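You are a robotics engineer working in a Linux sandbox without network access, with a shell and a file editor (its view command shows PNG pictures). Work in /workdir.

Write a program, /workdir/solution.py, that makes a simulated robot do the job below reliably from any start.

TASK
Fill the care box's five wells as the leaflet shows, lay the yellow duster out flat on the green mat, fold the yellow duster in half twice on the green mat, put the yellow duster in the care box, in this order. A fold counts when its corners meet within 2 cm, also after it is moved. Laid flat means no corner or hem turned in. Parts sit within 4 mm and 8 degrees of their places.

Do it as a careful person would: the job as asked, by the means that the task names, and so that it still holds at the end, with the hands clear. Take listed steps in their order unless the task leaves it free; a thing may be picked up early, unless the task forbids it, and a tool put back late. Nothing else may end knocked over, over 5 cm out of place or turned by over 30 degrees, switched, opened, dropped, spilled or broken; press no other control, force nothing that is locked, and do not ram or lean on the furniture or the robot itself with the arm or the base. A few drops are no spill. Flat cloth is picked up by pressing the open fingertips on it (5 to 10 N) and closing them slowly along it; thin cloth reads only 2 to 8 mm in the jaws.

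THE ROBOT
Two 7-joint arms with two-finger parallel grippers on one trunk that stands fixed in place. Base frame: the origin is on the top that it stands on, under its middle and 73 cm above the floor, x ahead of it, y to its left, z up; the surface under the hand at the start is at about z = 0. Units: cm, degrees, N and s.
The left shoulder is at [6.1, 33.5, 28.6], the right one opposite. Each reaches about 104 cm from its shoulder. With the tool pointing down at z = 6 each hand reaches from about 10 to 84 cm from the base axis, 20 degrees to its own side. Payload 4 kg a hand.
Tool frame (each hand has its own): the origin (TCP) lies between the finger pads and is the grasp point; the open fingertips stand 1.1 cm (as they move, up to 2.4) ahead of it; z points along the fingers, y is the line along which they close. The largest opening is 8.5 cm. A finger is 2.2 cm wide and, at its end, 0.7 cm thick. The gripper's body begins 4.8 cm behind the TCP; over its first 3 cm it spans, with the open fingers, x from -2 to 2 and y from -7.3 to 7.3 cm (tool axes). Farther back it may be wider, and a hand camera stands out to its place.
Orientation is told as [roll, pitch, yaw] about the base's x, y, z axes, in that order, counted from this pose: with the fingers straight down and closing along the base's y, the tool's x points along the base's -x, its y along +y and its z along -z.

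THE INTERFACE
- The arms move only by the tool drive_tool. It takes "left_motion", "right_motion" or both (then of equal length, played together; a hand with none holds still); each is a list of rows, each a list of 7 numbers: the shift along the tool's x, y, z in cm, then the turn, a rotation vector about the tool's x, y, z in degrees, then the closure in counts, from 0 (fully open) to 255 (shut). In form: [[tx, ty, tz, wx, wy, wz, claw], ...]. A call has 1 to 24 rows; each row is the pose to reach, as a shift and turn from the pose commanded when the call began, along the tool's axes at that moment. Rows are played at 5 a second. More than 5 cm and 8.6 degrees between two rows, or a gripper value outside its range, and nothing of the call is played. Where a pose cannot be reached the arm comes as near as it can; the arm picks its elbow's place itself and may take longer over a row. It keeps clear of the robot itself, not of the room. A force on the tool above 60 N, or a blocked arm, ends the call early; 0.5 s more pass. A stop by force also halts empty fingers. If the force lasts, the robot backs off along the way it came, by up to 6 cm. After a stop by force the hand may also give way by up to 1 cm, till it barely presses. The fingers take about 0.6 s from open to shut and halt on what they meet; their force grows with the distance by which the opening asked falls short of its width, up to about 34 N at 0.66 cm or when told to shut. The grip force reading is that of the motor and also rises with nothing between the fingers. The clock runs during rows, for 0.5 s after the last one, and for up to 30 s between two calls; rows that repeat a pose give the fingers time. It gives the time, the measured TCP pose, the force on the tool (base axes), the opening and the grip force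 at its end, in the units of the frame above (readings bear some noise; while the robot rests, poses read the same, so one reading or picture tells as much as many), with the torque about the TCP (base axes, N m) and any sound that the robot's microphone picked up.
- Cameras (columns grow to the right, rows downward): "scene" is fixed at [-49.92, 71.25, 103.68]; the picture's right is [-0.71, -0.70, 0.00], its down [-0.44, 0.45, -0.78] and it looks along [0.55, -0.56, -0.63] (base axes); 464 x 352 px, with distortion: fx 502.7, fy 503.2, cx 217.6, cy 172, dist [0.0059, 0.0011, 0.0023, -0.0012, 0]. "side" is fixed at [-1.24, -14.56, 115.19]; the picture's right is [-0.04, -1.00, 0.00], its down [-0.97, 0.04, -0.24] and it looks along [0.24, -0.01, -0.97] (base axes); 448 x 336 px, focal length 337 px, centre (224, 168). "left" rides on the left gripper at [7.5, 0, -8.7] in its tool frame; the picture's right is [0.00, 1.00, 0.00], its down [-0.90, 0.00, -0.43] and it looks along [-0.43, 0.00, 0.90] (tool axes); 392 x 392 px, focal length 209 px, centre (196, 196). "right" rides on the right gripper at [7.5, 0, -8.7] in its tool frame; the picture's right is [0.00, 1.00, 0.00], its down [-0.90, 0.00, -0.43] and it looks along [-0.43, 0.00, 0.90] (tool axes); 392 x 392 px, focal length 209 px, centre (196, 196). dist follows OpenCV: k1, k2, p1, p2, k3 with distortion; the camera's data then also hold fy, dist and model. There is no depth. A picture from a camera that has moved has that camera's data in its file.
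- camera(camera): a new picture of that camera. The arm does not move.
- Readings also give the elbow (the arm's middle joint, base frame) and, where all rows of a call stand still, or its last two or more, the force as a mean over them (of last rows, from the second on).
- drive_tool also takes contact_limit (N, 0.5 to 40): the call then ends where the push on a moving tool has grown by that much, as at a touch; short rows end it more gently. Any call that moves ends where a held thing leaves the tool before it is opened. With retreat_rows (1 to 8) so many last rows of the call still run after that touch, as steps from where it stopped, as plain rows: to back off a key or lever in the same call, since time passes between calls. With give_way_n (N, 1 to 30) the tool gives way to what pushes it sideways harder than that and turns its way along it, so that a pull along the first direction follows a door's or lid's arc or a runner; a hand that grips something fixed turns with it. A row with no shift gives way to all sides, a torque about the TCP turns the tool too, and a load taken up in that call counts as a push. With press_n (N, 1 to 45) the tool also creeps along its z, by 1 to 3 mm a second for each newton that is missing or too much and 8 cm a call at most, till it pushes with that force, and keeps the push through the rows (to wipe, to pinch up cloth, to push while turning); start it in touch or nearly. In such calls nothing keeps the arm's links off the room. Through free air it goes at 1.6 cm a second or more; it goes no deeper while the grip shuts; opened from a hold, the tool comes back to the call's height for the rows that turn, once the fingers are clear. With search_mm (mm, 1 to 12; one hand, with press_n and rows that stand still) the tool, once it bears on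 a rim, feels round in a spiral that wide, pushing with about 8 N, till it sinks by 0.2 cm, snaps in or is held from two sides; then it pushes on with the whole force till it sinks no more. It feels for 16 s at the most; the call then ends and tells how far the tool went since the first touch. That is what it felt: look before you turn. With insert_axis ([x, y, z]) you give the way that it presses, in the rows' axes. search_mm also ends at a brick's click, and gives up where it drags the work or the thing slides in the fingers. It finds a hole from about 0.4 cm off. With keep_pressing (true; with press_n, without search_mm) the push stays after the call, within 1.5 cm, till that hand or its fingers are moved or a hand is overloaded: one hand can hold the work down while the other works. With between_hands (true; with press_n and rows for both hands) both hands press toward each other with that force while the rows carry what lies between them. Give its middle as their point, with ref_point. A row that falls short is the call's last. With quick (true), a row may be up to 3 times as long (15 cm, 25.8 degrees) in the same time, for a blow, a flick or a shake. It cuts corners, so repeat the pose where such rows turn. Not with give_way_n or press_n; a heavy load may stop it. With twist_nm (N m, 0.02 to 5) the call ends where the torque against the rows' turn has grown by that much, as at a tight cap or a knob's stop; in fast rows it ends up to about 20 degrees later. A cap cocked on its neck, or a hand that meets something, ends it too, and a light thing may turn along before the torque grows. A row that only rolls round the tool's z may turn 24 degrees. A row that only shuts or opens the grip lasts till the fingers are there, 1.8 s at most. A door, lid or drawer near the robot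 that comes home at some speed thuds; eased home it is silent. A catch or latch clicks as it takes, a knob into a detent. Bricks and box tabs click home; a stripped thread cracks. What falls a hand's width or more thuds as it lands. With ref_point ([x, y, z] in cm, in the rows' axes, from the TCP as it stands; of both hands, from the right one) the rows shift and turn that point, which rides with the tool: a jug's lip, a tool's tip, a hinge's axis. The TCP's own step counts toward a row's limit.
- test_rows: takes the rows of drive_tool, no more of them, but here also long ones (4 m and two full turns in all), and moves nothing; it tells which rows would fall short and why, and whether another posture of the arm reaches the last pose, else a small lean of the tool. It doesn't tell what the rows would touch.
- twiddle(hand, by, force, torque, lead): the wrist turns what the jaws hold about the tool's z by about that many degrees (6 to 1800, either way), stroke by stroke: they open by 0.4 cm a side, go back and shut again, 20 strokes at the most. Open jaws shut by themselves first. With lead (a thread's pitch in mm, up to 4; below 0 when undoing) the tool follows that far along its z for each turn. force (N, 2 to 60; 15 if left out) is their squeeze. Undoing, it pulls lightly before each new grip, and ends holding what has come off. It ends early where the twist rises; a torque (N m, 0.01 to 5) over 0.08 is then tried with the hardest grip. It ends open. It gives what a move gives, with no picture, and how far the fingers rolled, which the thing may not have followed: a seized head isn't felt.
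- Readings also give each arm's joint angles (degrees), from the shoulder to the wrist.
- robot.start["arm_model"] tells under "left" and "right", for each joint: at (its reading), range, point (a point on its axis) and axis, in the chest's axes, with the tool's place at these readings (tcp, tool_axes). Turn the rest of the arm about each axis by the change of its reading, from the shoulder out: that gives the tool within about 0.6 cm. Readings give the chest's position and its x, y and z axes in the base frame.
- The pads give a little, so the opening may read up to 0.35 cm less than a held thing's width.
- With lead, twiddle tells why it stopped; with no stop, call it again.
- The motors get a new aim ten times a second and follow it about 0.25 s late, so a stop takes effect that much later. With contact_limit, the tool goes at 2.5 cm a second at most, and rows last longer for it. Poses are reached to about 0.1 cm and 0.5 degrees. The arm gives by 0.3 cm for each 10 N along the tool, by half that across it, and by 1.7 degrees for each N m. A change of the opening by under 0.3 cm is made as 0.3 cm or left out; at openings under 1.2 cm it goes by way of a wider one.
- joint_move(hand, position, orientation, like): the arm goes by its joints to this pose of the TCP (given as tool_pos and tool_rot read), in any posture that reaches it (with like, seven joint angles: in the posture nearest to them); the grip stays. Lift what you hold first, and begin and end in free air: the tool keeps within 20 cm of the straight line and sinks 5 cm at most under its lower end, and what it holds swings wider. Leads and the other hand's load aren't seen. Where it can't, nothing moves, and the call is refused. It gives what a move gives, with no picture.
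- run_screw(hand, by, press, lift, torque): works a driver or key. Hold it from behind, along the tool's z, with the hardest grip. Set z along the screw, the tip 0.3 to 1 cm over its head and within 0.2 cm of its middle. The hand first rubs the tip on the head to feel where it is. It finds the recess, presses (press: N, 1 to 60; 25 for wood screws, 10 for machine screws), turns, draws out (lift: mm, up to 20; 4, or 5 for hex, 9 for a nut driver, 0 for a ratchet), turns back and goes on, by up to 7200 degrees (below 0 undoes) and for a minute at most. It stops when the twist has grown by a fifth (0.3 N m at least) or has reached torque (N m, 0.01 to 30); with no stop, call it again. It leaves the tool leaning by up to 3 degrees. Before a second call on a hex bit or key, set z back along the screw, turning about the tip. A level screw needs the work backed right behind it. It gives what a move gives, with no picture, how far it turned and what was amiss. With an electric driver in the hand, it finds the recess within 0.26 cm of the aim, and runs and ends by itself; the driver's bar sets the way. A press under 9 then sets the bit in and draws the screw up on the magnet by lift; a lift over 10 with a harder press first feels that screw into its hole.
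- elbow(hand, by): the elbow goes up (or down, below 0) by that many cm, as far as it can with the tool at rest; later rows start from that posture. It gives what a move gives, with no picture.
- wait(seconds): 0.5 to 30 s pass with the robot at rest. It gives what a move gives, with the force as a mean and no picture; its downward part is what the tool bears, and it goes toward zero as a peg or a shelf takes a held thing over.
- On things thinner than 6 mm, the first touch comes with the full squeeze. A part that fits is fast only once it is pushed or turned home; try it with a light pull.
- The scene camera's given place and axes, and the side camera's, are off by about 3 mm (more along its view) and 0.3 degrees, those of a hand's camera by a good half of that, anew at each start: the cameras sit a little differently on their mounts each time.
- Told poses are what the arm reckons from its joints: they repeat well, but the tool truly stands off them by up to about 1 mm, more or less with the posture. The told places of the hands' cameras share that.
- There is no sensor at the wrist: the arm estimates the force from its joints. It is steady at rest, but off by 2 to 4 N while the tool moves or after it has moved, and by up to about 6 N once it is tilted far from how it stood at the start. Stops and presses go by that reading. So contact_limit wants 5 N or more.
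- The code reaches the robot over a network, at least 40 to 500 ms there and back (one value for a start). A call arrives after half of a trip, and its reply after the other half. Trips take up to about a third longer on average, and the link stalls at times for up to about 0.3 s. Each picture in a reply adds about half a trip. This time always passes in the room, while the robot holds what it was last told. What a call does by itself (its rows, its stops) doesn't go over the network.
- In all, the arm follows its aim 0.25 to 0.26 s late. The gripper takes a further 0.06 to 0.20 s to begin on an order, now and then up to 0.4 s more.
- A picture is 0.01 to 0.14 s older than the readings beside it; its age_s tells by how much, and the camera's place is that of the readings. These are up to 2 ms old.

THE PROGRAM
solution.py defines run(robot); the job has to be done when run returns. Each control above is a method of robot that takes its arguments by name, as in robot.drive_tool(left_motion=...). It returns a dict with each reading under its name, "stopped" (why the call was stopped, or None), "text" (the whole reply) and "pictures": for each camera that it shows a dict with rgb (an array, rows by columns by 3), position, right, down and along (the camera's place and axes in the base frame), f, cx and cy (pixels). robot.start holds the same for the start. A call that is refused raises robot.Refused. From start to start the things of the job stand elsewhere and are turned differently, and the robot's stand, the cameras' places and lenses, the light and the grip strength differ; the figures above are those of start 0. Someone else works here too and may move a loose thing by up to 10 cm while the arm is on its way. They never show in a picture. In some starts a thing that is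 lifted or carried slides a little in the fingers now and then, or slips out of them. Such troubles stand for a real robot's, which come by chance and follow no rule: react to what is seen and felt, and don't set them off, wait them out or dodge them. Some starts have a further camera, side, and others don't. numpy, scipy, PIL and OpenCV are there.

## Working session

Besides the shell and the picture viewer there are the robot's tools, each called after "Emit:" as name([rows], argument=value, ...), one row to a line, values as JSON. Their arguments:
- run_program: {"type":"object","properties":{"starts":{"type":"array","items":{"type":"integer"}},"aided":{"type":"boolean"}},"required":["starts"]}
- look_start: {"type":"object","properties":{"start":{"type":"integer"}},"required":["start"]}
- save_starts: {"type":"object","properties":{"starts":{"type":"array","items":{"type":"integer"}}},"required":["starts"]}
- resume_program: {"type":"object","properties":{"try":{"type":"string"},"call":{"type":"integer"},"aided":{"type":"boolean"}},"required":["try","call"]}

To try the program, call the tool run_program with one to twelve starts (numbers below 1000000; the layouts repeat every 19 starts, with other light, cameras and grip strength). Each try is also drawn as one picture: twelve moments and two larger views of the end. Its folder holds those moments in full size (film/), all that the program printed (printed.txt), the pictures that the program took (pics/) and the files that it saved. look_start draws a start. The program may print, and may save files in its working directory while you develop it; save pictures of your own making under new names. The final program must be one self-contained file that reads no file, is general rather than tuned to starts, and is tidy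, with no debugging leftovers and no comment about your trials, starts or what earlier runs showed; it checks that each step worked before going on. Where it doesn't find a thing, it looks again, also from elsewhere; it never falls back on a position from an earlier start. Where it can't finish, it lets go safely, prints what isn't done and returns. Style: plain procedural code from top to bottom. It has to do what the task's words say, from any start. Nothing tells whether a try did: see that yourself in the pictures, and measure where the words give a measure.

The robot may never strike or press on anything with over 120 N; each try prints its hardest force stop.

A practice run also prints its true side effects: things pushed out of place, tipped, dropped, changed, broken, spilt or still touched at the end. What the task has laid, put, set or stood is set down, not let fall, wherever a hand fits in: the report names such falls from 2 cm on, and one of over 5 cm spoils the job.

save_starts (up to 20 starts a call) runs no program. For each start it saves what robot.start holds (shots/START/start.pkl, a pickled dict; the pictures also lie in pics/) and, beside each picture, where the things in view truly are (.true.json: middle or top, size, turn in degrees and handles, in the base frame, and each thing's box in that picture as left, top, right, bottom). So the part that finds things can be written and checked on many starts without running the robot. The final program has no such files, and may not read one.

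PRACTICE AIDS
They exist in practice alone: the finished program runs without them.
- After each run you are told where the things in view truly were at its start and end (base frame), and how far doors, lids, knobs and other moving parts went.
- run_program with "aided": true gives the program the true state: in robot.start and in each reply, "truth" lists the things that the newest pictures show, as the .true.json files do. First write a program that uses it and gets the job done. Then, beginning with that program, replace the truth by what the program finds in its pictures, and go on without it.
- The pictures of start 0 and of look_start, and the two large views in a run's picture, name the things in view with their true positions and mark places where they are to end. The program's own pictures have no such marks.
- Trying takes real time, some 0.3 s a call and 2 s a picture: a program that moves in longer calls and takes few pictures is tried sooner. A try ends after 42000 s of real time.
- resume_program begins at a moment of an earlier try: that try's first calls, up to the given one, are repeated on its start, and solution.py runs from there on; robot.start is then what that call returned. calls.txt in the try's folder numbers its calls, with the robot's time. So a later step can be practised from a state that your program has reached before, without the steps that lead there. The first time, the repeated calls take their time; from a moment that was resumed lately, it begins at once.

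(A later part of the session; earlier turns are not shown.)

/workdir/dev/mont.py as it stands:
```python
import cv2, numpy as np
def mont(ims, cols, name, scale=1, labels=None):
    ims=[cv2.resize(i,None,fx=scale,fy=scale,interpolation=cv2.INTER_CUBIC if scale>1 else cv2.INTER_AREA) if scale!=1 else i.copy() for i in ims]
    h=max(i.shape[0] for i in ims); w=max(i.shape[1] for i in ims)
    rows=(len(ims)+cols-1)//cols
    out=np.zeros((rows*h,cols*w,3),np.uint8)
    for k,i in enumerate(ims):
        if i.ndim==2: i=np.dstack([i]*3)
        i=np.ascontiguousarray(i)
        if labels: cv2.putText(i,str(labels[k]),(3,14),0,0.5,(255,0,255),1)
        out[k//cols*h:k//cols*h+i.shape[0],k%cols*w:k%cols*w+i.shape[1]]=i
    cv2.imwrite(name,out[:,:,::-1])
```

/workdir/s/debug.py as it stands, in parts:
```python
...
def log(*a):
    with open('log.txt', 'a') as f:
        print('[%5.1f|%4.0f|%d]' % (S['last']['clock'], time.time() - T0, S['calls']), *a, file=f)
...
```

```bash
cd /workdir; cat > dev/t43.py <<'EOF'
import sys,glob,re,ast,numpy as np
np.set_printoptions(precision=1,suppress=True,linewidth=220,sign=' ',floatmode='fixed')
for pat in sys.argv[1].split('+'):
  for d in sorted(glob.glob('runs/'+pat+'*')):
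    T=None
    for l in open(d+'/log.txt'):
        m=re.search(r'\] (\w+) duster (\[\[.*\]\])',l)
        if m:
            C=np.array(ast.literal_eval(m.group(2))); t=m.group(1)
            if t=='fold1': T={'fold1':C,'g':[]}
            elif t in('op','smooth'): T=None
            elif T is not None: T.setdefault(t,C)
        if T is None: continue
        m=re.search(r'GAPS (\[.*?\])',l)
        if m: T['g'].append(ast.literal_eval(m.group(1)))
        m=re.search(r'RESULT (fold2|stow) .*, (\S+)\]',l)
        if m and 'laid' in T:
            C=T['fold1']; o=np.argsort(-C[:,1]); L,R=o[:2],o[2:]; top=L[np.argmax(C[L,2])]
            rt=[k for k in R if (k-top)%2==1][0]; o=[top,[k for k in L if k!=top][0],[k for k in R if k!=rt][0],rt]
            if m.group(1)=='fold2':
                if float(m.group(2))>5: continue
                print(d[5:8],d[-2:],o,m.group(2),T['g'])
                ts=('hang','laid','fold2')
            else: ts=('taken','carried','stow'); print('    stow',m.group(2))
            for t in ts:
                if t in T:
                    F=T[t][o]; print('      %-7s y %s x %s z %s'%(t,F[:,1]-F[:,1].mean(),F[:,0]-F[:,0].mean(),F[:,2]))
EOF
python3 dev/t43.py 045+046
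```

```text
    stow 0.7
      taken   y [ 1.0  0.7 -2.7  1.0] x [-1.1 -1.0  2.6 -0.4] z [ 0.3  0.6  0.3  0.3]
      carried y [ 0.3 -0.1 -0.3  0.0] x [-0.3 -0.2  0.2  0.4] z [ 1.1  1.3  0.9  1.0]
      stow    y [ 0.3 -0.0 -0.3  0.1] x [-0.2 -0.2  0.1  0.4] z [ 1.1  1.3  0.9  1.0]
045 58 [np.int64(1), np.int64(2), np.int64(3), np.int64(0)] 1.9 [[0.35, 0.65], [0.35, 0.53]]
      hang    y [ 1.6  0.3 -0.4 -1.5] x [-1.0 -1.0  0.6  1.4] z [ 6.9  4.7  4.1  4.1]
      laid    y [-0.8  0.6  0.4 -0.4] x [ 0.0 -0.4  0.3 -0.1] z [ 1.6  0.6  0.4  0.4]
      fold2   y [-0.7  0.7  0.4 -0.3] x [ 0.0 -0.4  0.3 -0.1] z [ 1.7  0.5  0.4  0.4]
    stow 1.4
      taken   y [-0.6  0.6  0.4 -0.3] x [ 0.0 -0.3  0.3  0.0] z [ 1.6  0.5  0.4  0.4]
      carried y [-0.2  0.5  0.3 -0.5] x [ 0.2 -0.2  0.3 -0.2] z [ 2.3  1.1  1.0  1.0]
      stow    y [-0.2  0.5  0.3 -0.5] x [ 0.2 -0.2  0.3 -0.2] z [ 2.3  1.1  1.0  1.0]
045 59 [np.int64(3), np.int64(0), np.int64(1), np.int64(2)] 2.3 [[0.52, 0.48], [0.52, 0.44]]
      hang    y [ 1.6  1.2 -1.1 -1.8] x [-0.7 -0.8  0.8  0.6] z [ 6.8  5.1  4.0  4.1]
      laid    y [-0.7  0.2  0.8 -0.4] x [-0.6 -0.9  1.3  0.2] z [ 0.7  0.7  0.5  0.3]
      fold2   y [-0.6  0.2  0.7 -0.4] x [-0.6 -0.9  1.3  0.2] z [ 0.7  0.7  0.5  0.3]
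045 59 [np.int64(1), np.int64(0), np.int64(3), np.int64(2)] 3.0 [[0.4, 0.48], [0.4, 0.44]]
      hang    y [ 2.8  2.0 -1.3 -3.5] x [-0.8 -0.6  0.9  0.4] z [ 7.7  5.8  5.1  5.3]
      laid    y [-0.7  0.5  0.9 -0.5] x [-0.7 -0.8  1.7 -0.1] z [ 1.0  0.5  0.3  0.3]
      fold2   y [-0.7  0.4  0.8 -0.6] x [-0.7 -0.8  1.7 -0.1] z [ 1.2  0.4  0.3  0.3]
045 60 [np.int64(2), np.int64(1), np.int64(0), np.int64(3)] 2.7 [[0.48, 0.41], [0.48, 0.41]]
      hang    y [ 2.7  1.3 -0.7 -3.3] x [-0.1  1.1 -1.3  0.3] z [ 7.0  5.7  5.3  5.4]
      laid    y [-0.1  0.7  0.5 -1.0] x [ 0.0  1.2 -0.3 -0.9] z [ 0.5  0.5  0.3  0.3]
      fold2   y [-0.2  0.6  0.5 -1.0] x [ 0.0  1.2 -0.3 -0.9] z [ 0.6  0.7  0.3  0.3]
045 61 [np.int64(1), np.int64(2), np.int64(3), np.int64(0)] 4.6 [[0.44, 0.51], [0.44, 0.41]]
      hang    y [ 1.8  1.8 -1.8 -1.9] x [-0.8 -0.8  0.7  0.8] z [ 7.4  4.7  4.0  3.8]
      laid    y [-1.9  0.7  1.0  0.3] x [-1.6 -1.1  2.1  0.6] z [ 0.4  0.3  0.7  0.5]
      fold2   y [-1.8  0.7  0.9  0.3] x [-1.6 -1.1  2.1  0.6] z [ 0.3  0.3  0.7  0.5]
045 61 [np.int64(2), np.int64(3), np.int64(0), np.int64(1)] 4.3 [[0.37, 0.51], [0.37, 0.48]]
      hang    y [ 1.9  2.1 -1.7 -2.5] x [-0.8  0.3  0.5 -0.0] z [ 6.8  5.5  5.2  5.2]
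      laid    y [ 0.8  0.9  0.5 -2.2] x [-1.0 -0.8  0.2  1.5] z [ 1.5  1.1  0.3  0.3]
      fold2   y [ 0.9  1.0  0.4 -2.3] x [-0.9 -0.7  0.2  1.4] z [ 1.9  1.3  0.3  0.3]
    stow 1.2
      taken   y [ 1.0  1.0  0.5 -2.4] x [-0.9 -0.6  0.2  1.2] z [ 1.8  1.2  0.3  0.3]
      carried y [ 0.2  0.2 -0.2 -0.3] x [-0.4 -0.2  0.5  0.0] z [ 1.6  1.3  1.0  0.9]
      stow    y [ 0.1  0.2 -0.2 -0.2] x [-0.4 -0.2  0.5  0.0] z [ 1.7  1.3  1.0  0.9]
045 63 [np.int64(3), np.int64(0), np.int64(1), np.int64(2)] 2.8 [[0.51, 0.47], [0.51, 0.44]]
      hang    y [ 4.0 -0.0 -1.7 -2.3] x [ 0.8 -0.9  0.6 -0.4] z [ 6.7  4.5  4.4  4.6]
      laid    y [ 0.2  0.8  0.7 -1.6] x [ 0.0 -0.8  0.7  0.0] z [ 3.3  0.6  1.0  1.8]
      fold2   y [ 0.3  0.7  0.5 -1.5] x [ 0.2 -0.8  0.7 -0.0] z [ 3.3  0.7  1.0  1.8]
    stow 2.3
      taken   y [ 0.2  0.8  0.5 -1.4] x [ 0.4 -0.8  0.7 -0.2] z [ 3.3  0.8  1.0  1.6]
      carried y [-0.4  0.4  0.3 -0.4] x [ 0.5 -0.5  0.7 -0.6] z [ 3.0  1.5  1.1  0.9]
      stow    y [-0.3  0.5  0.3 -0.4] x [ 0.5 -0.5  0.7 -0.6] z [ 2.9  1.5  1.1  0.9]
045 64 [np.int64(2), np.int64(3), np.int64(0), np.int64(1)] 1.8 [[0.4, 0.45], [0.4, 0.45]]
      hang    y [ 2.6  1.3 -1.7 -2.1] x [-1.1 -0.3  1.0  0.5] z [ 6.0  4.3  4.3  5.0]
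      laid    y [-0.1  0.8  0.5 -1.0] x [-0.6 -0.1  0.6  0.0] z [ 1.0  0.5  0.3  0.3]
      fold2   y [-0.1  0.8  0.4 -1.0] x [-0.5 -0.0  0.6 -0.0] z [ 1.1  0.5  0.3  0.3]
    stow 1.0
      taken   y [-0.1  0.8  0.4 -1.0] x [-0.5 -0.1  0.6  0.0] z [ 1.1  0.5  0.3  0.3]
      carried y [ 0.1  0.4  0.0 -0.6] x [-0.3 -0.2  0.5 -0.0] z [ 1.6  1.3  1.1  0.9]
      stow    y [ 0.1  0.4  0.0 -0.5] x [-0.3 -0.2  0.5 -0.0] z [ 1.6  1.3  1.1  0.9]
045 65 [np.int64(0), np.int64(3), np.int64(2), np.int64(1)] 1.7 [[0.53, 0.81], [0.53, 0.47], [0.53, 0.43]]
      hang    y [ 0.2  2.1 -1.4 -0.8] x [-1.0 -0.4  0.4  0.9] z [ 5.3  6.9  4.5  4.4]
      laid    y [ 0.4 -0.6 -0.6  0.7] x [-0.3 -0.5 -0.1  1.0] z [ 0.6  0.8  0.4  0.6]
      fold2   y [ 0.4 -0.4 -0.6  0.6] x [-0.4 -0.5 -0.1  0.9] z [ 0.5  0.8  0.4  0.6]
    stow 1.5
      taken   y [ 0.6 -1.0 -0.4  0.9] x [-0.4 -0.0 -0.3  0.8] z [ 0.7  1.1  0.5  0.7]
      carried y [ 0.7 -0.7 -0.5  0.6] x [-0.2  0.5 -0.7  0.3] z [ 1.5  1.6  1.1  1.3]
      stow    y [ 0.6 -0.6 -0.6  0.5] x [-0.2  0.4 -0.7  0.3] z [ 1.4  1.6  1.1  1.2]
045 66 [np.int64(3), np.int64(0), np.int64(1), np.int64(2)] 1.7 [[0.53, 0.49], [0.53, 0.45]]
      hang    y [ 1.1  0.9 -1.0 -0.8] x [-0.2 -0.1 -0.1  0.2] z [ 5.2  6.1  4.7  4.2]
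      laid    y [ 0.1  0.3 -1.1  0.7] x [-0.3 -0.1  0.0  0.3] z [ 1.2  1.2  0.3  0.3]
      fold2   y [ 0.1  0.3 -1.1  0.6] x [-0.3 -0.1  0.0  0.4] z [ 1.0  1.1  0.3  0.3]
    stow 0.9
      taken   y [ 0.2  0.3 -1.2  0.6] x [-0.3 -0.0 -0.0  0.4] z [ 0.8  0.9  0.3  0.3]
      carried y [ 0.2  0.1 -0.5  0.2] x [-0.3 -0.1  0.1  0.3] z [ 1.2  1.4  0.9  1.0]
      stow    y [ 0.2  0.1 -0.5  0.2] x [-0.4 -0.1  0.1  0.4] z [ 1.2  1.4  0.9  1.0]
045 67 [np.int64(2), np.int64(1), np.int64(0), np.int64(3)] 2.1 [[0.36, 0.6], [0.36, 0.47]]
      hang    y [ 1.3  1.4 -1.7 -0.9] x [-0.4 -1.0  0.6  0.7] z [ 5.8  8.2  4.7  5.0]
      laid    y [ 0.5 -0.9 -0.4  0.8] x [-0.4 -0.5  0.1  0.9] z [ 0.5  0.8  0.4  0.3]
      fold2   y [ 0.5 -0.8 -0.4  0.7] x [-0.4 -0.5  0.0  0.9] z [ 0.5  0.9  0.4  0.3]
    stow 1.4
      taken   y [ 0.5 -0.8 -0.4  0.8] x [-0.4 -0.5 -0.0  0.9] z [ 0.5  0.9  0.4  0.3]
      carried y [ 0.4 -0.4 -0.3  0.4] x [-0.2 -0.4 -0.1  0.7] z [ 1.1  1.4  1.0  1.0]
      stow    y [ 0.4 -0.4 -0.3  0.4] x [-0.2 -0.4 -0.1  0.7] z [ 1.1  1.4  1.0  0.9]
045 68 [np.int64(0), np.int64(3), np.int64(2), np.int64(1)] 2.1 [[0.47, 0.39], [0.47, 0.39]]
      hang    y [ 3.0  1.2 -2.3 -2.0] x [ 0.7  1.3 -0.9 -1.1] z [ 5.8  5.5  6.0  6.5]
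      laid    y [ 0.5  0.8  0.1 -1.4] x [-0.2  0.2  0.3 -0.2] z [ 0.7  0.3  0.3  0.4]
      fold2   y [ 0.6  0.7  0.1 -1.3] x [-0.2  0.2  0.2 -0.2] z [ 1.0  0.3  0.3  0.5]
    stow 1.0
      taken   y [ 0.5  0.7  0.1 -1.3] x [-0.2  0.2  0.2 -0.3] z [ 1.0  0.3  0.3  0.4]
      carried y [ 0.1  0.3  0.0 -0.6] x [-0.2  0.2  0.2 -0.2] z [ 1.5  1.0  0.9  0.9]
      stow    y [ 0.1  0.3  0.0 -0.6] x [-0.2  0.2  0.2 -0.2] z [ 1.5  1.0  0.9  0.9]
046 69 [np.int64(2), np.int64(3), np.int64(0), np.int64(1)] 3.8 [[0.49, 0.49], [0.49, 0.49]]
      hang    y [ 2.3  1.8 -1.7 -2.4] x [-0.8 -0.1  0.2  0.6] z [ 5.6  4.9  4.0  4.8]
      laid    y [ 0.8  0.8  0.3 -1.9] x [-0.6 -0.5  0.2  1.0] z [ 1.8  1.3  1.0  0.3]
      fold2   y [ 0.9  0.9  0.3 -2.0] x [-0.6 -0.4  0.1  0.9] z [ 2.2  1.8  0.9  0.3]
    stow 3.2
      taken   y [ 0.7  0.8  0.3 -1.9] x [-0.5 -0.3  0.0  0.7] z [ 2.4  2.1  1.0  0.3]
      carried y [ 0.4  0.5  0.1 -1.0] x [-0.3 -0.1  0.3  0.1] z [ 2.0  1.7  0.5  0.3]
      stow    y [-1.7  0.6  0.6  0.4] x [-1.3  0.5  0.4  0.5] z [ 3.0  2.9  1.7  1.4]
046 70 [np.int64(0), np.int64(1), np.int64(2), np.int64(3)] 2.5 [[0.56, 0.59], [0.56, 0.36]]
      hang    y [ 1.4 -0.2 -0.3 -0.8] x [-1.1  0.2  0.2  0.8] z [ 5.8  3.6  3.0  3.9]
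      laid    y [-0.7  1.0  0.6 -0.9] x [-0.8  0.5  0.2  0.1] z [ 1.4  0.3  0.3  0.3]
      fold2   y [-0.7  1.0  0.6 -0.9] x [-0.8  0.5  0.2  0.1] z [ 1.5  0.3  0.3  0.3]
    stow 3.4
      taken   y [-0.9  1.0  0.6 -0.6] x [-0.8  0.4  0.2  0.2] z [ 1.5  0.3  0.3  0.4]
      stow    y [-1.7  1.2  0.9 -0.4] x [-1.1  0.6  0.3  0.4] z [ 0.9  0.4  0.4  0.4]
046 71 [np.int64(0), np.int64(1), np.int64(2), np.int64(3)] 1.5 [[0.45, 0.45], [0.45, 0.45]]
      hang    y [ 2.1  1.4  0.3 -4.0] x [-0.5  0.4 -0.1  0.4] z [ 5.1  4.0  3.4  4.3]
      laid    y [-0.1  0.6  0.3 -0.9] x [-0.7  0.5  0.3 -0.0] z [ 0.3  0.4  0.3  0.3]
      fold2   y [-0.1  0.6  0.4 -0.8] x [-0.7  0.5  0.3 -0.0] z [ 0.4  0.4  0.3  0.3]
    stow 1.3
      taken   y [-0.2  0.6  0.4 -0.7] x [-0.7  0.5  0.3 -0.1] z [ 0.4  0.4  0.3  0.3]
      carried y [-0.0  0.6  0.4 -0.8] x [-0.8  0.5  0.3 -0.2] z [ 0.5  0.4  0.4  0.3]
      stow    y [ 0.1  0.3 -0.1 -0.5] x [-0.5  0.7 -0.1 -0.1] z [ 1.3  1.0  1.1  0.9]
046 72 [np.int64(3), np.int64(0), np.int64(1), np.int64(2)] 1.4 [[0.61, 0.47], [0.61, 0.44]]
      hang    y [ 1.2  0.4 -0.7 -1.0] x [ 0.4 -0.7  0.5 -0.1] z [ 4.0  3.1  2.9  3.0]
      laid    y [-0.4  0.4  0.3 -0.5] x [ 0.1 -0.7  0.8 -0.2] z [ 1.1  0.5  0.6  0.3]
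      fold2   y [-0.2  0.5  0.4 -0.5] x [ 0.1 -0.6  0.8 -0.2] z [ 1.1  0.6  0.6  0.3]
    stow 1.7
      taken   y [-0.2  0.4  0.3 -0.5] x [ 0.0 -0.6  0.8 -0.2] z [ 1.2  0.7  0.6  0.3]
      carried y [-0.1  0.4  0.2 -0.6] x [-0.1 -0.5  0.9 -0.2] z [ 1.1  0.6  0.6  0.3]
      stow    y [ 0.3  0.3  0.0 -0.8] x [ 0.4 -0.1  0.5 -0.6] z [ 1.8  1.4  1.2  0.9]
046 73 [np.int64(3), np.int64(2), np.int64(1), np.int64(0)] 2.5 [[0.53, 0.49], [0.53, 0.46]]
      hang    y [ 2.7  0.5 -1.2 -2.0] x [ 0.6 -0.2  0.1 -0.6] z [ 5.9  3.9  3.8  4.3]
      laid    y [-0.3  0.6  0.5 -0.7] x [ 0.1 -0.3  0.5 -0.3] z [ 2.5  0.6  0.3  0.3]
      fold2   y [-0.3  0.6  0.5 -0.7] x [ 0.2 -0.2  0.5 -0.3] z [ 2.6  0.7  0.3  0.3]
    stow 3.0
      taken   y [-0.4  0.6  0.5 -0.8] x [ 0.2 -0.2  0.5 -0.3] z [ 2.5  0.7  0.3  0.3]
      carried y [-0.4  0.6  0.4 -0.7] x [ 0.1 -0.2  0.5 -0.5] z [ 2.5  0.7  0.3  0.3]
      stow    y [-0.5  0.7  0.3 -0.4] x [ 0.5 -0.1  0.5 -0.8] z [ 3.7  2.0  0.9  1.0]
046 74 [np.int64(3), np.int64(0), np.int64(1), np.int64(2)] 2.7 [[0.55, 0.48], [0.55, 0.43]]
      hang    y [ 0.7  0.7 -0.8 -0.6] x [-0.4 -0.0  0.6 -0.0] z [ 6.1  3.4  3.2  4.0]
      laid    y [-1.1  0.9  1.0 -1.0] x [-0.3 -0.3  1.1 -0.6] z [ 0.5  0.3  0.4  0.3]
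      fold2   y [-1.0  0.9  1.0 -1.0] x [-0.2 -0.2  1.1 -0.6] z [ 0.5  0.4  0.4  0.3]
    stow 2.9
      taken   y [-1.0  0.9  1.0 -1.0] x [-0.2 -0.2  1.1 -0.7] z [ 0.5  0.4  0.4  0.3]
      carried y [ 0.6  0.6  0.3 -1.4] x [ 1.2 -0.0  0.6 -1.7] z [ 0.6  0.7  0.4  0.4]
      stow    y [ 0.2  0.6  0.5 -1.2] x [ 0.9  0.0  0.6 -1.5] z [ 1.4  1.2  1.0  1.0]
046 76 [np.int64(3), np.int64(2), np.int64(1), np.int64(0)] 1.2 [[0.49, 0.43], [0.49, 0.43]]
      hang    y [ 1.0  0.4 -0.4 -1.0] x [-0.0 -0.0  0.0  0.0] z [ 4.9  3.6  3.7  3.8]
      laid    y [ 0.1  0.5  0.2 -0.6] x [ 0.3 -0.4  0.4 -0.4] z [ 0.7  0.5  0.4  0.4]
      fold2   y [ 0.1  0.5  0.1 -0.7] x [ 0.3 -0.4  0.4 -0.4] z [ 0.7  0.5  0.4  0.4]
    stow 2.1
      taken   y [ 0.0  0.5  0.1 -0.7] x [ 0.4 -0.3  0.4 -0.5] z [ 0.7  0.5  0.4  0.4]
      carried y [ 0.1  0.5  0.1 -0.7] x [ 0.3 -0.2  0.4 -0.6] z [ 0.7  0.5  0.4  0.4]
      stow    y [ 0.1  0.4  0.2 -0.8] x [ 1.0 -0.2  0.2 -0.9] z [ 1.3  1.2  0.9  1.1]
046 77 [np.int64(1), np.int64(2), np.int64(3), np.int64(0)] 2.3 [[0.37, 0.88], [0.37, 0.71], [0.37, 0.54]]
      hang    y [ 1.3  0.7 -0.7 -1.2] x [-0.8 -0.4  1.0  0.1] z [ 6.2  3.9  3.7  4.0]
      laid    y [-1.0  0.9  0.8 -0.6] x [-0.4 -0.1  0.9 -0.2] z [ 1.1  0.4  0.3  0.3]
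      fold2   y [-0.9  0.8  0.8 -0.7] x [-0.4 -0.1  0.9 -0.2] z [ 1.1  0.4  0.3  0.4]
    stow 2.6
      taken   y [-1.6  1.0  0.9 -0.4] x [-0.0 -0.1  0.8 -0.5] z [ 1.2  0.5  0.3  0.4]
      stow    y [-1.5  1.0  0.9 -0.4] x [-0.1 -0.1  0.8 -0.5] z [ 0.9  0.4  0.3  0.4]
046 79 [np.int64(1), np.int64(2), np.int64(3), np.int64(0)] 2.5 [[0.53, 1.15], [0.53, 1.2], [0.53, 0.43], [0.53, 0.41]]
      hang    y [ 1.2  1.2 -0.8 -1.6] x [-0.9 -0.5  0.6  0.9] z [ 6.9  3.7  3.6  3.2]
      laid    y [-1.0  1.0  0.9 -0.9] x [-0.3 -0.6  1.1 -0.0] z [ 0.9  0.6  0.4  0.3]
      fold2   y [-1.0  1.1  0.9 -0.9] x [-0.4 -0.5  1.1 -0.0] z [ 0.8  0.5  0.4  0.3]
    stow 2.8
      taken   y [-1.2  1.0  1.0 -0.8] x [-0.4 -0.6  1.0 -0.1] z [ 0.9  0.5  0.4  0.3]
      stow    y [-1.4  1.0  1.0 -0.8] x [-0.3 -0.5  1.0 -0.1] z [ 0.9  0.6  0.4  0.3]
046 80 [np.int64(1), np.int64(2), np.int64(3), np.int64(0)] 1.8 [[0.48, 0.64], [0.48, 0.6]]
      hang    y [ 1.6  1.7  0.0 -3.3] x [-0.1 -0.0  0.5 -0.2] z [ 7.3  5.6  5.2  4.8]
      laid    y [-0.1  0.8  0.2 -0.8] x [-0.1 -0.4  0.5  0.1] z [ 1.5  1.0  0.6  0.4]
      fold2   y [-0.1  0.8  0.1 -0.9] x [-0.1 -0.4  0.5  0.1] z [ 1.3  0.9  0.6  0.5]
    stow 1.5
      taken   y [-0.2  0.7  0.2 -0.8] x [-0.1 -0.4  0.5  0.1] z [ 1.3  0.9  0.6  0.5]
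      carried y [-0.1  0.8  0.2 -0.8] x [-0.1 -0.3  0.5 -0.0] z [ 1.3  0.9  0.6  0.4]
      stow    y [ 0.1  0.4  0.2 -0.8] x [ 0.5 -0.1  0.1 -0.4] z [ 2.0  1.5  1.3  1.1]
```

```bash
cd /workdir; diff bak/s_046/fold.py s/fold.py; grep -h "VAR\|RESULT" runs/046_start7[1-9]/log.txt | head -70; cat dev/t31.py; ls runs/046_start74 runs/046_start74/pics | head -120 | tr '\n' ' '
```

```text
17c17
<     left, right = ((far + near) / 2 + unit(far - near) * sense * max(0, SIDE - dist(far, near)) / 2
---
>     left, right = ((far + near) / 2 + unit(far - near) * (sense * max(0, SIDE - dist(far, near)) / 2 - 0.25)
[429.0|1813|244] RESULT flat
[429.0|1813|244] VAR {'inset': 0.9, 'tilt': -6} C
[458.9|2041|257] RESULT fold1 [0.6, 0.9, 31.4, 31.6, 31.7, 31.9]
[504.0|2354|282] RESULT fold2 [0.3, 1.0, 1.1, 1.2, 1.4, 1.5]
[522.3|2484|296] RESULT trailC [0.3, 1.0, 1.2, 1.3, 1.4, 1.6]
[542.3|2647|309] RESULT trailB [0.4, 0.9, 1.1, 1.2, 1.4, 1.4]
[557.2|2762|321] RESULT stow [0.4, 0.5, 0.8, 0.9, 1.1, 1.3]
[440.4|2323|209] RESULT flat
[440.4|2323|209] VAR {'inset': 0.9, 'tilt': -6} C
[473.0|2541|222] RESULT fold1 [0.8, 0.9, 31.4, 31.6, 31.7, 31.9]
[519.7|2872|245] RESULT fold2 [0.9, 1.0, 1.1, 1.1, 1.4, 1.4]
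[538.4|2989|257] RESULT trailC [0.8, 0.9, 1.1, 1.2, 1.4, 1.4]
[562.6|3167|270] RESULT trailB [1.0, 1.1, 1.2, 1.7, 2.1, 2.7]
[581.3|3305|282] RESULT stow [0.6, 0.7, 0.7, 1.3, 1.4, 1.7]
[559.9|3076|286] RESULT flat
[559.9|3076|286] VAR {'inset': 0.9, 'tilt': -6} A
[587.6|3245|299] RESULT fold1 [0.3, 2.1, 31.0, 31.2, 31.9, 32.1]
[641.2|3601|330] RESULT fold2 [0.8, 1.4, 1.4, 2.1, 2.4, 2.5]
[655.8|3708|342] RESULT trailA [0.8, 1.4, 1.5, 2.1, 2.3, 2.4]
[675.3|3873|355] RESULT trailB [1.8, 2.3, 2.5, 2.5, 3.0, 3.3]
[691.2|4028|367] RESULT stow [1.3, 1.5, 1.6, 2.2, 2.9, 3.0]
[365.4|1661|216] RESULT flat
[365.4|1661|216] VAR {'inset': 1.6, 'tilt': -12} B
[396.1|1871|229] RESULT fold1 [0.6, 1.1, 30.7, 31.1, 31.8, 32.2]
[451.7|2370|252] RESULT fold2 [0.4, 1.4, 1.9, 1.9, 2.4, 2.7]
[469.7|2514|265] RESULT trailB [0.7, 0.7, 1.2, 2.5, 2.7, 3.4]
[485.2|2639|277] RESULT stow [0.5, 0.6, 1.0, 2.4, 2.7, 2.9]
[418.5|2071|228] RESULT flat
[418.5|2071|228] VAR {'inset': 0.9, 'tilt': -6} B
[451.1|2279|241] RESULT fold1 [0.5, 0.7, 31.0, 31.2, 31.2, 31.4]
[535.8|2959|278] RESULT fold2 [0.4, 0.7, 19.6, 19.9, 20.0, 20.2]
[836.7|4199|327] RESULT flat
[836.7|4199|327] VAR {'inset': 1.6, 'tilt': -12} C
[869.4|4414|340] RESULT fold1 [0.5, 0.6, 31.2, 31.4, 31.7, 31.9]
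[932.5|4958|363] RESULT fold2 [0.3, 0.8, 0.9, 1.1, 1.1, 1.2]
[953.9|5132|375] RESULT trailC [0.3, 0.7, 0.7, 1.2, 1.3, 1.3]
[981.5|5389|388] RESULT trailB [0.7, 0.8, 1.0, 2.5, 2.5, 3.1]
[1004.5|5592|400] RESULT stow [0.5, 0.9, 1.2, 1.4, 1.5, 2.1]
[502.2|2098|280] RESULT flat
[502.2|2098|280] VAR {'inset': 1.6, 'tilt': -12} B
[528.4|2264|293] RESULT fold1 [0.6, 0.8, 31.2, 31.4, 31.9, 32.1]
[582.4|2681|319] RESULT fold2 [0.8, 1.0, 1.5, 1.9, 1.9, 2.3]
[595.3|2759|329] RESULT trailB [0.9, 1.3, 1.5, 1.8, 2.6, 2.6]
[612.7|2854|342] RESULT stow [0.9, 1.3, 1.5, 1.8, 2.5, 2.6]
[367.8|1789|209] RESULT flat
[367.8|1789|209] VAR {'inset': 0.9, 'tilt': -6} C
[393.1|1959|222] RESULT fold1 [0.8, 1.1, 31.3, 31.5, 31.6, 31.8]
[472.1|2692|254] RESULT fold2 [0.2, 0.2, 16.5, 16.6, 16.6, 16.7]
[484.2|2758|264] RESULT trailC [0.2, 0.2, 16.0, 16.1, 16.1, 16.2]
[495.9|2819|274] RESULT trailB [0.3, 1.8, 16.1, 16.2, 16.2, 16.3]
[515.1|2900|292] RESULT stow [0.3, 0.8, 16.0, 16.1, 16.7, 16.8]
[416.3|2098|224] RESULT flat
[416.3|2098|224] VAR {'inset': 1.6, 'tilt': -12} B
[447.6|2315|237] RESULT fold1 [0.7, 0.9, 30.7, 31.2, 31.4, 31.9]
[535.7|3014|278] RESULT fold2 [0.6, 1.6, 2.1, 2.1, 2.1, 2.5]
[548.6|3098|288] RESULT trailB [0.7, 1.6, 1.9, 2.1, 2.1, 2.6]
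[568.3|3209|306] RESULT stow [0.9, 1.5, 1.9, 2.1, 2.4, 2.8]
import sys,glob,pickle,cv2; sys.path.insert(0,'dev')
from mont import mont
fs=[f for d in sys.argv[1].split('+') for f in sorted(glob.glob('runs/'+d+'*/p[0-9]*.pkl')) if any(t in f.split('/')[-1] for t in sys.argv[2].split(','))]
x0,y0,x1,y1=map(int,sys.argv[5].split(','))
mont([cv2.resize(pickle.load(open(f,'rb'))['pic']['rgb'][y0:y1,x0:x1].copy(),None,fx=float(sys.argv[4]),fy=float(sys.argv[4]),interpolation=cv2.INTER_CUBIC) for f in fs],int(sys.argv[3]),'v/a.png',1,labels=[f.split('start')[1][:2]+' '+f.split('/')[-1][:-4] for f in fs])
runs/046_start74: calls.txt film film.png log.txt p01_first.pkl p02_first.pkl p03_leaflet.pkl p04_survey.pkl p05_survey.pkl p06_over_jar.pkl p07_held_jar.pkl p08_over_bot.pkl p09_held_bot.pkl p10_over_gre.pkl p11_held_gre.pkl p12_over_blu.pkl p13_held_blu.pkl p14_over_cor.pkl p15_held_cor.pkl p16_view.pkl p17_heap.pkl p18_op.pkl p19_op.pkl p20_op.pkl p21_smooth.pkl p22_iron.pkl p23_iron.pkl p24_ironed.pkl p25_fold1.pkl p26_down_l.pkl p27_ridge_l.pkl p28_down_r.pkl p29_arch.pkl p30_ridge_r.pkl p31_laid_r.pkl p32_fold2.pkl p33_ridge_s.pkl p34_carried.pkl p35_trailB.pkl p36_ridge_s.pkl p37_carried.pkl p38_stow.pkl pics printed.txt solution.py  runs/046_start74/pics: 000_left.json 000_left.png 000_right.json 000_right.png 000_scene.json 000_scene.png 000_side.json 000_side.png 002_left.json 002_left.png 003_right.json 003_right.png 005_right.json 005_right.png 011_right.json 011_right.png 015_left.json 015_left.png 024_right.json 024_right.png 035_right.json 035_right.png 049_left.json 049_left.png 061_left.json 061_left.png 090_left.json 090_left.png 104_left.json 104_left.png 119_right.json 119_right.png 130_right.json 130_right.png 142_right.json 142_right.png 151_right.json 151_right.png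 159_right.json 159_right.png 164_left.json 164_left.png 180_left.json 180_left.png 200_left.json 200_left.png 217_left.json 217_left.png 233_left.json 233_left.png 243_right.json 243_right.png 245_right.json 245_right.png 252_left.json 252_left.png 266_left.json 266_left.png 272_left.json 272_left.png 276_left.json 276_left.png 277_right.json 277_right.png 279_right.json 279_right.png 281_right.json 281_right.png 285_right.json 285_right.png 291_right.json 291_right.png 
```

```bash
cd /workdir; grep -n "def put_duster_away" -A60 runs/046_start74/solution.py | tail -62; python3 dev/t31.py 046 fold2 4 2 70,70,330,330
```

```text
1919-# ---------------------------------------------------------------- the job
1920-
1921-STEPS = ('fill the wells', 'lay the duster out flat', 'fold it twice', 'put it in the box')
1922-
1923-
1924-def let_go_safely():
1925-    """Lowers whatever a hand still holds till it rests, opens the hand and lifts it clear."""
1926-    for hand in HANDS:
1927-        p, R = S['aim'][hand] = measured(hand)
1928-        gap = reading(hand, 'finger_gap')
1929-        if S['claw'][hand] == SHUT and gap > THIN:
1930-            move({hand: [(at(p, TIP + 1), R)]}, step=0.5, contact_limit=6)
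1931-            let_go(hand, min(gap + 2, 8.5))
1932-        move({hand: [raised(S['aim'][hand], 20)]})
1933-
1934-
1935-def run(robot):
1936-    begin(robot)
1937-    try:
1938-        fill_wells()
1939-        put_duster_away()
1940-        log('DONE')  #D
1941-    except (Failed, robot.Refused) as trouble:
1942-        log('FAILED', trouble)  #D
1943-        print(f"Not done: {', '.join(STEPS[S['done']:])} ({trouble}).")
1944-        let_go_safely()
1945-
1946-
1947-V = dict(inset=1.6, tilt=-12)
1948-WAYS = dict(A=((-10, 8), (-14.5, 6), (-17.5, 2.4)), C=((-5, 11.5), (-12, 10), (-17.5, 2.4)),
1949-            B=((-12, 14), (0, 17.5), (14, 17.5), (13, 15), (5, 12.5), (-11.5, 4), (-15, 2.4)))
1950-
1951-
1952-def iron(outline):
--
1972:def put_duster_away():
1973-    shape = look_at_duster(on_mat(-8, 33), 46, tag='heap')
1974-    S.update(held=[], trail=90)
1975-    n = int(round(S['robot'].start['left_tool_pos'][0] * 100))
1976-    for attempt in range(9):
1977-        outline = spread(shape)
1978-        if time.time() - T0 < LIMIT - 600 and iron(outline):
1979-            shape = look_at_duster(on_mat(0, 0), tag='ironed')
1980-            sides, cuts = measures(shape['outline'])
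1981-            outline = shape['outline'] if sides.min() > 30 and cuts.max() < 1 else spread(shape)
1982-        log('RESULT flat')
1983-        n += 1; V.update((dict(inset=1.6, tilt=-12), dict(inset=0.9, tilt=-6))[n % 2]); first = 'ACAB'[n // 2 % 4]; log('VAR', V, first)
1984-        shape = fold_once(outline)
1985-        pairs('fold1')
1986-        if not is_folded(shape['outline'], SIDE / 2, SIDE, 0.1):
1987-            continue
1988-        shape = fold_again(shape['outline'])
1989-        pairs('fold2')
1990-        for name in (first + 'B')[:1 + (first != 'B')]:
1991-            if is_folded(shape['outline'], SIDE / 2, SIDE / 2, 1.5):
1992-                shape = trail(shape['outline'], [on_mat(4.6, y, z) for y, z in WAYS[name][name == first == 'B':]], 'trail' + name)
1993-                pairs('trail' + name)
1994-        if is_folded(shape['outline'], SIDE / 2, SIDE / 2, 1.5):
1995-            shape = trail(shape['outline'], [in_box([3.1, y, z]) for y, z in ((10, 8), (0, 7), (-4, 4), (-6, 2.4))], 'stow')
1996-            pairs('stow')
1997-        if time.time() - T0 > LIMIT - 1500:
1998-            return
```

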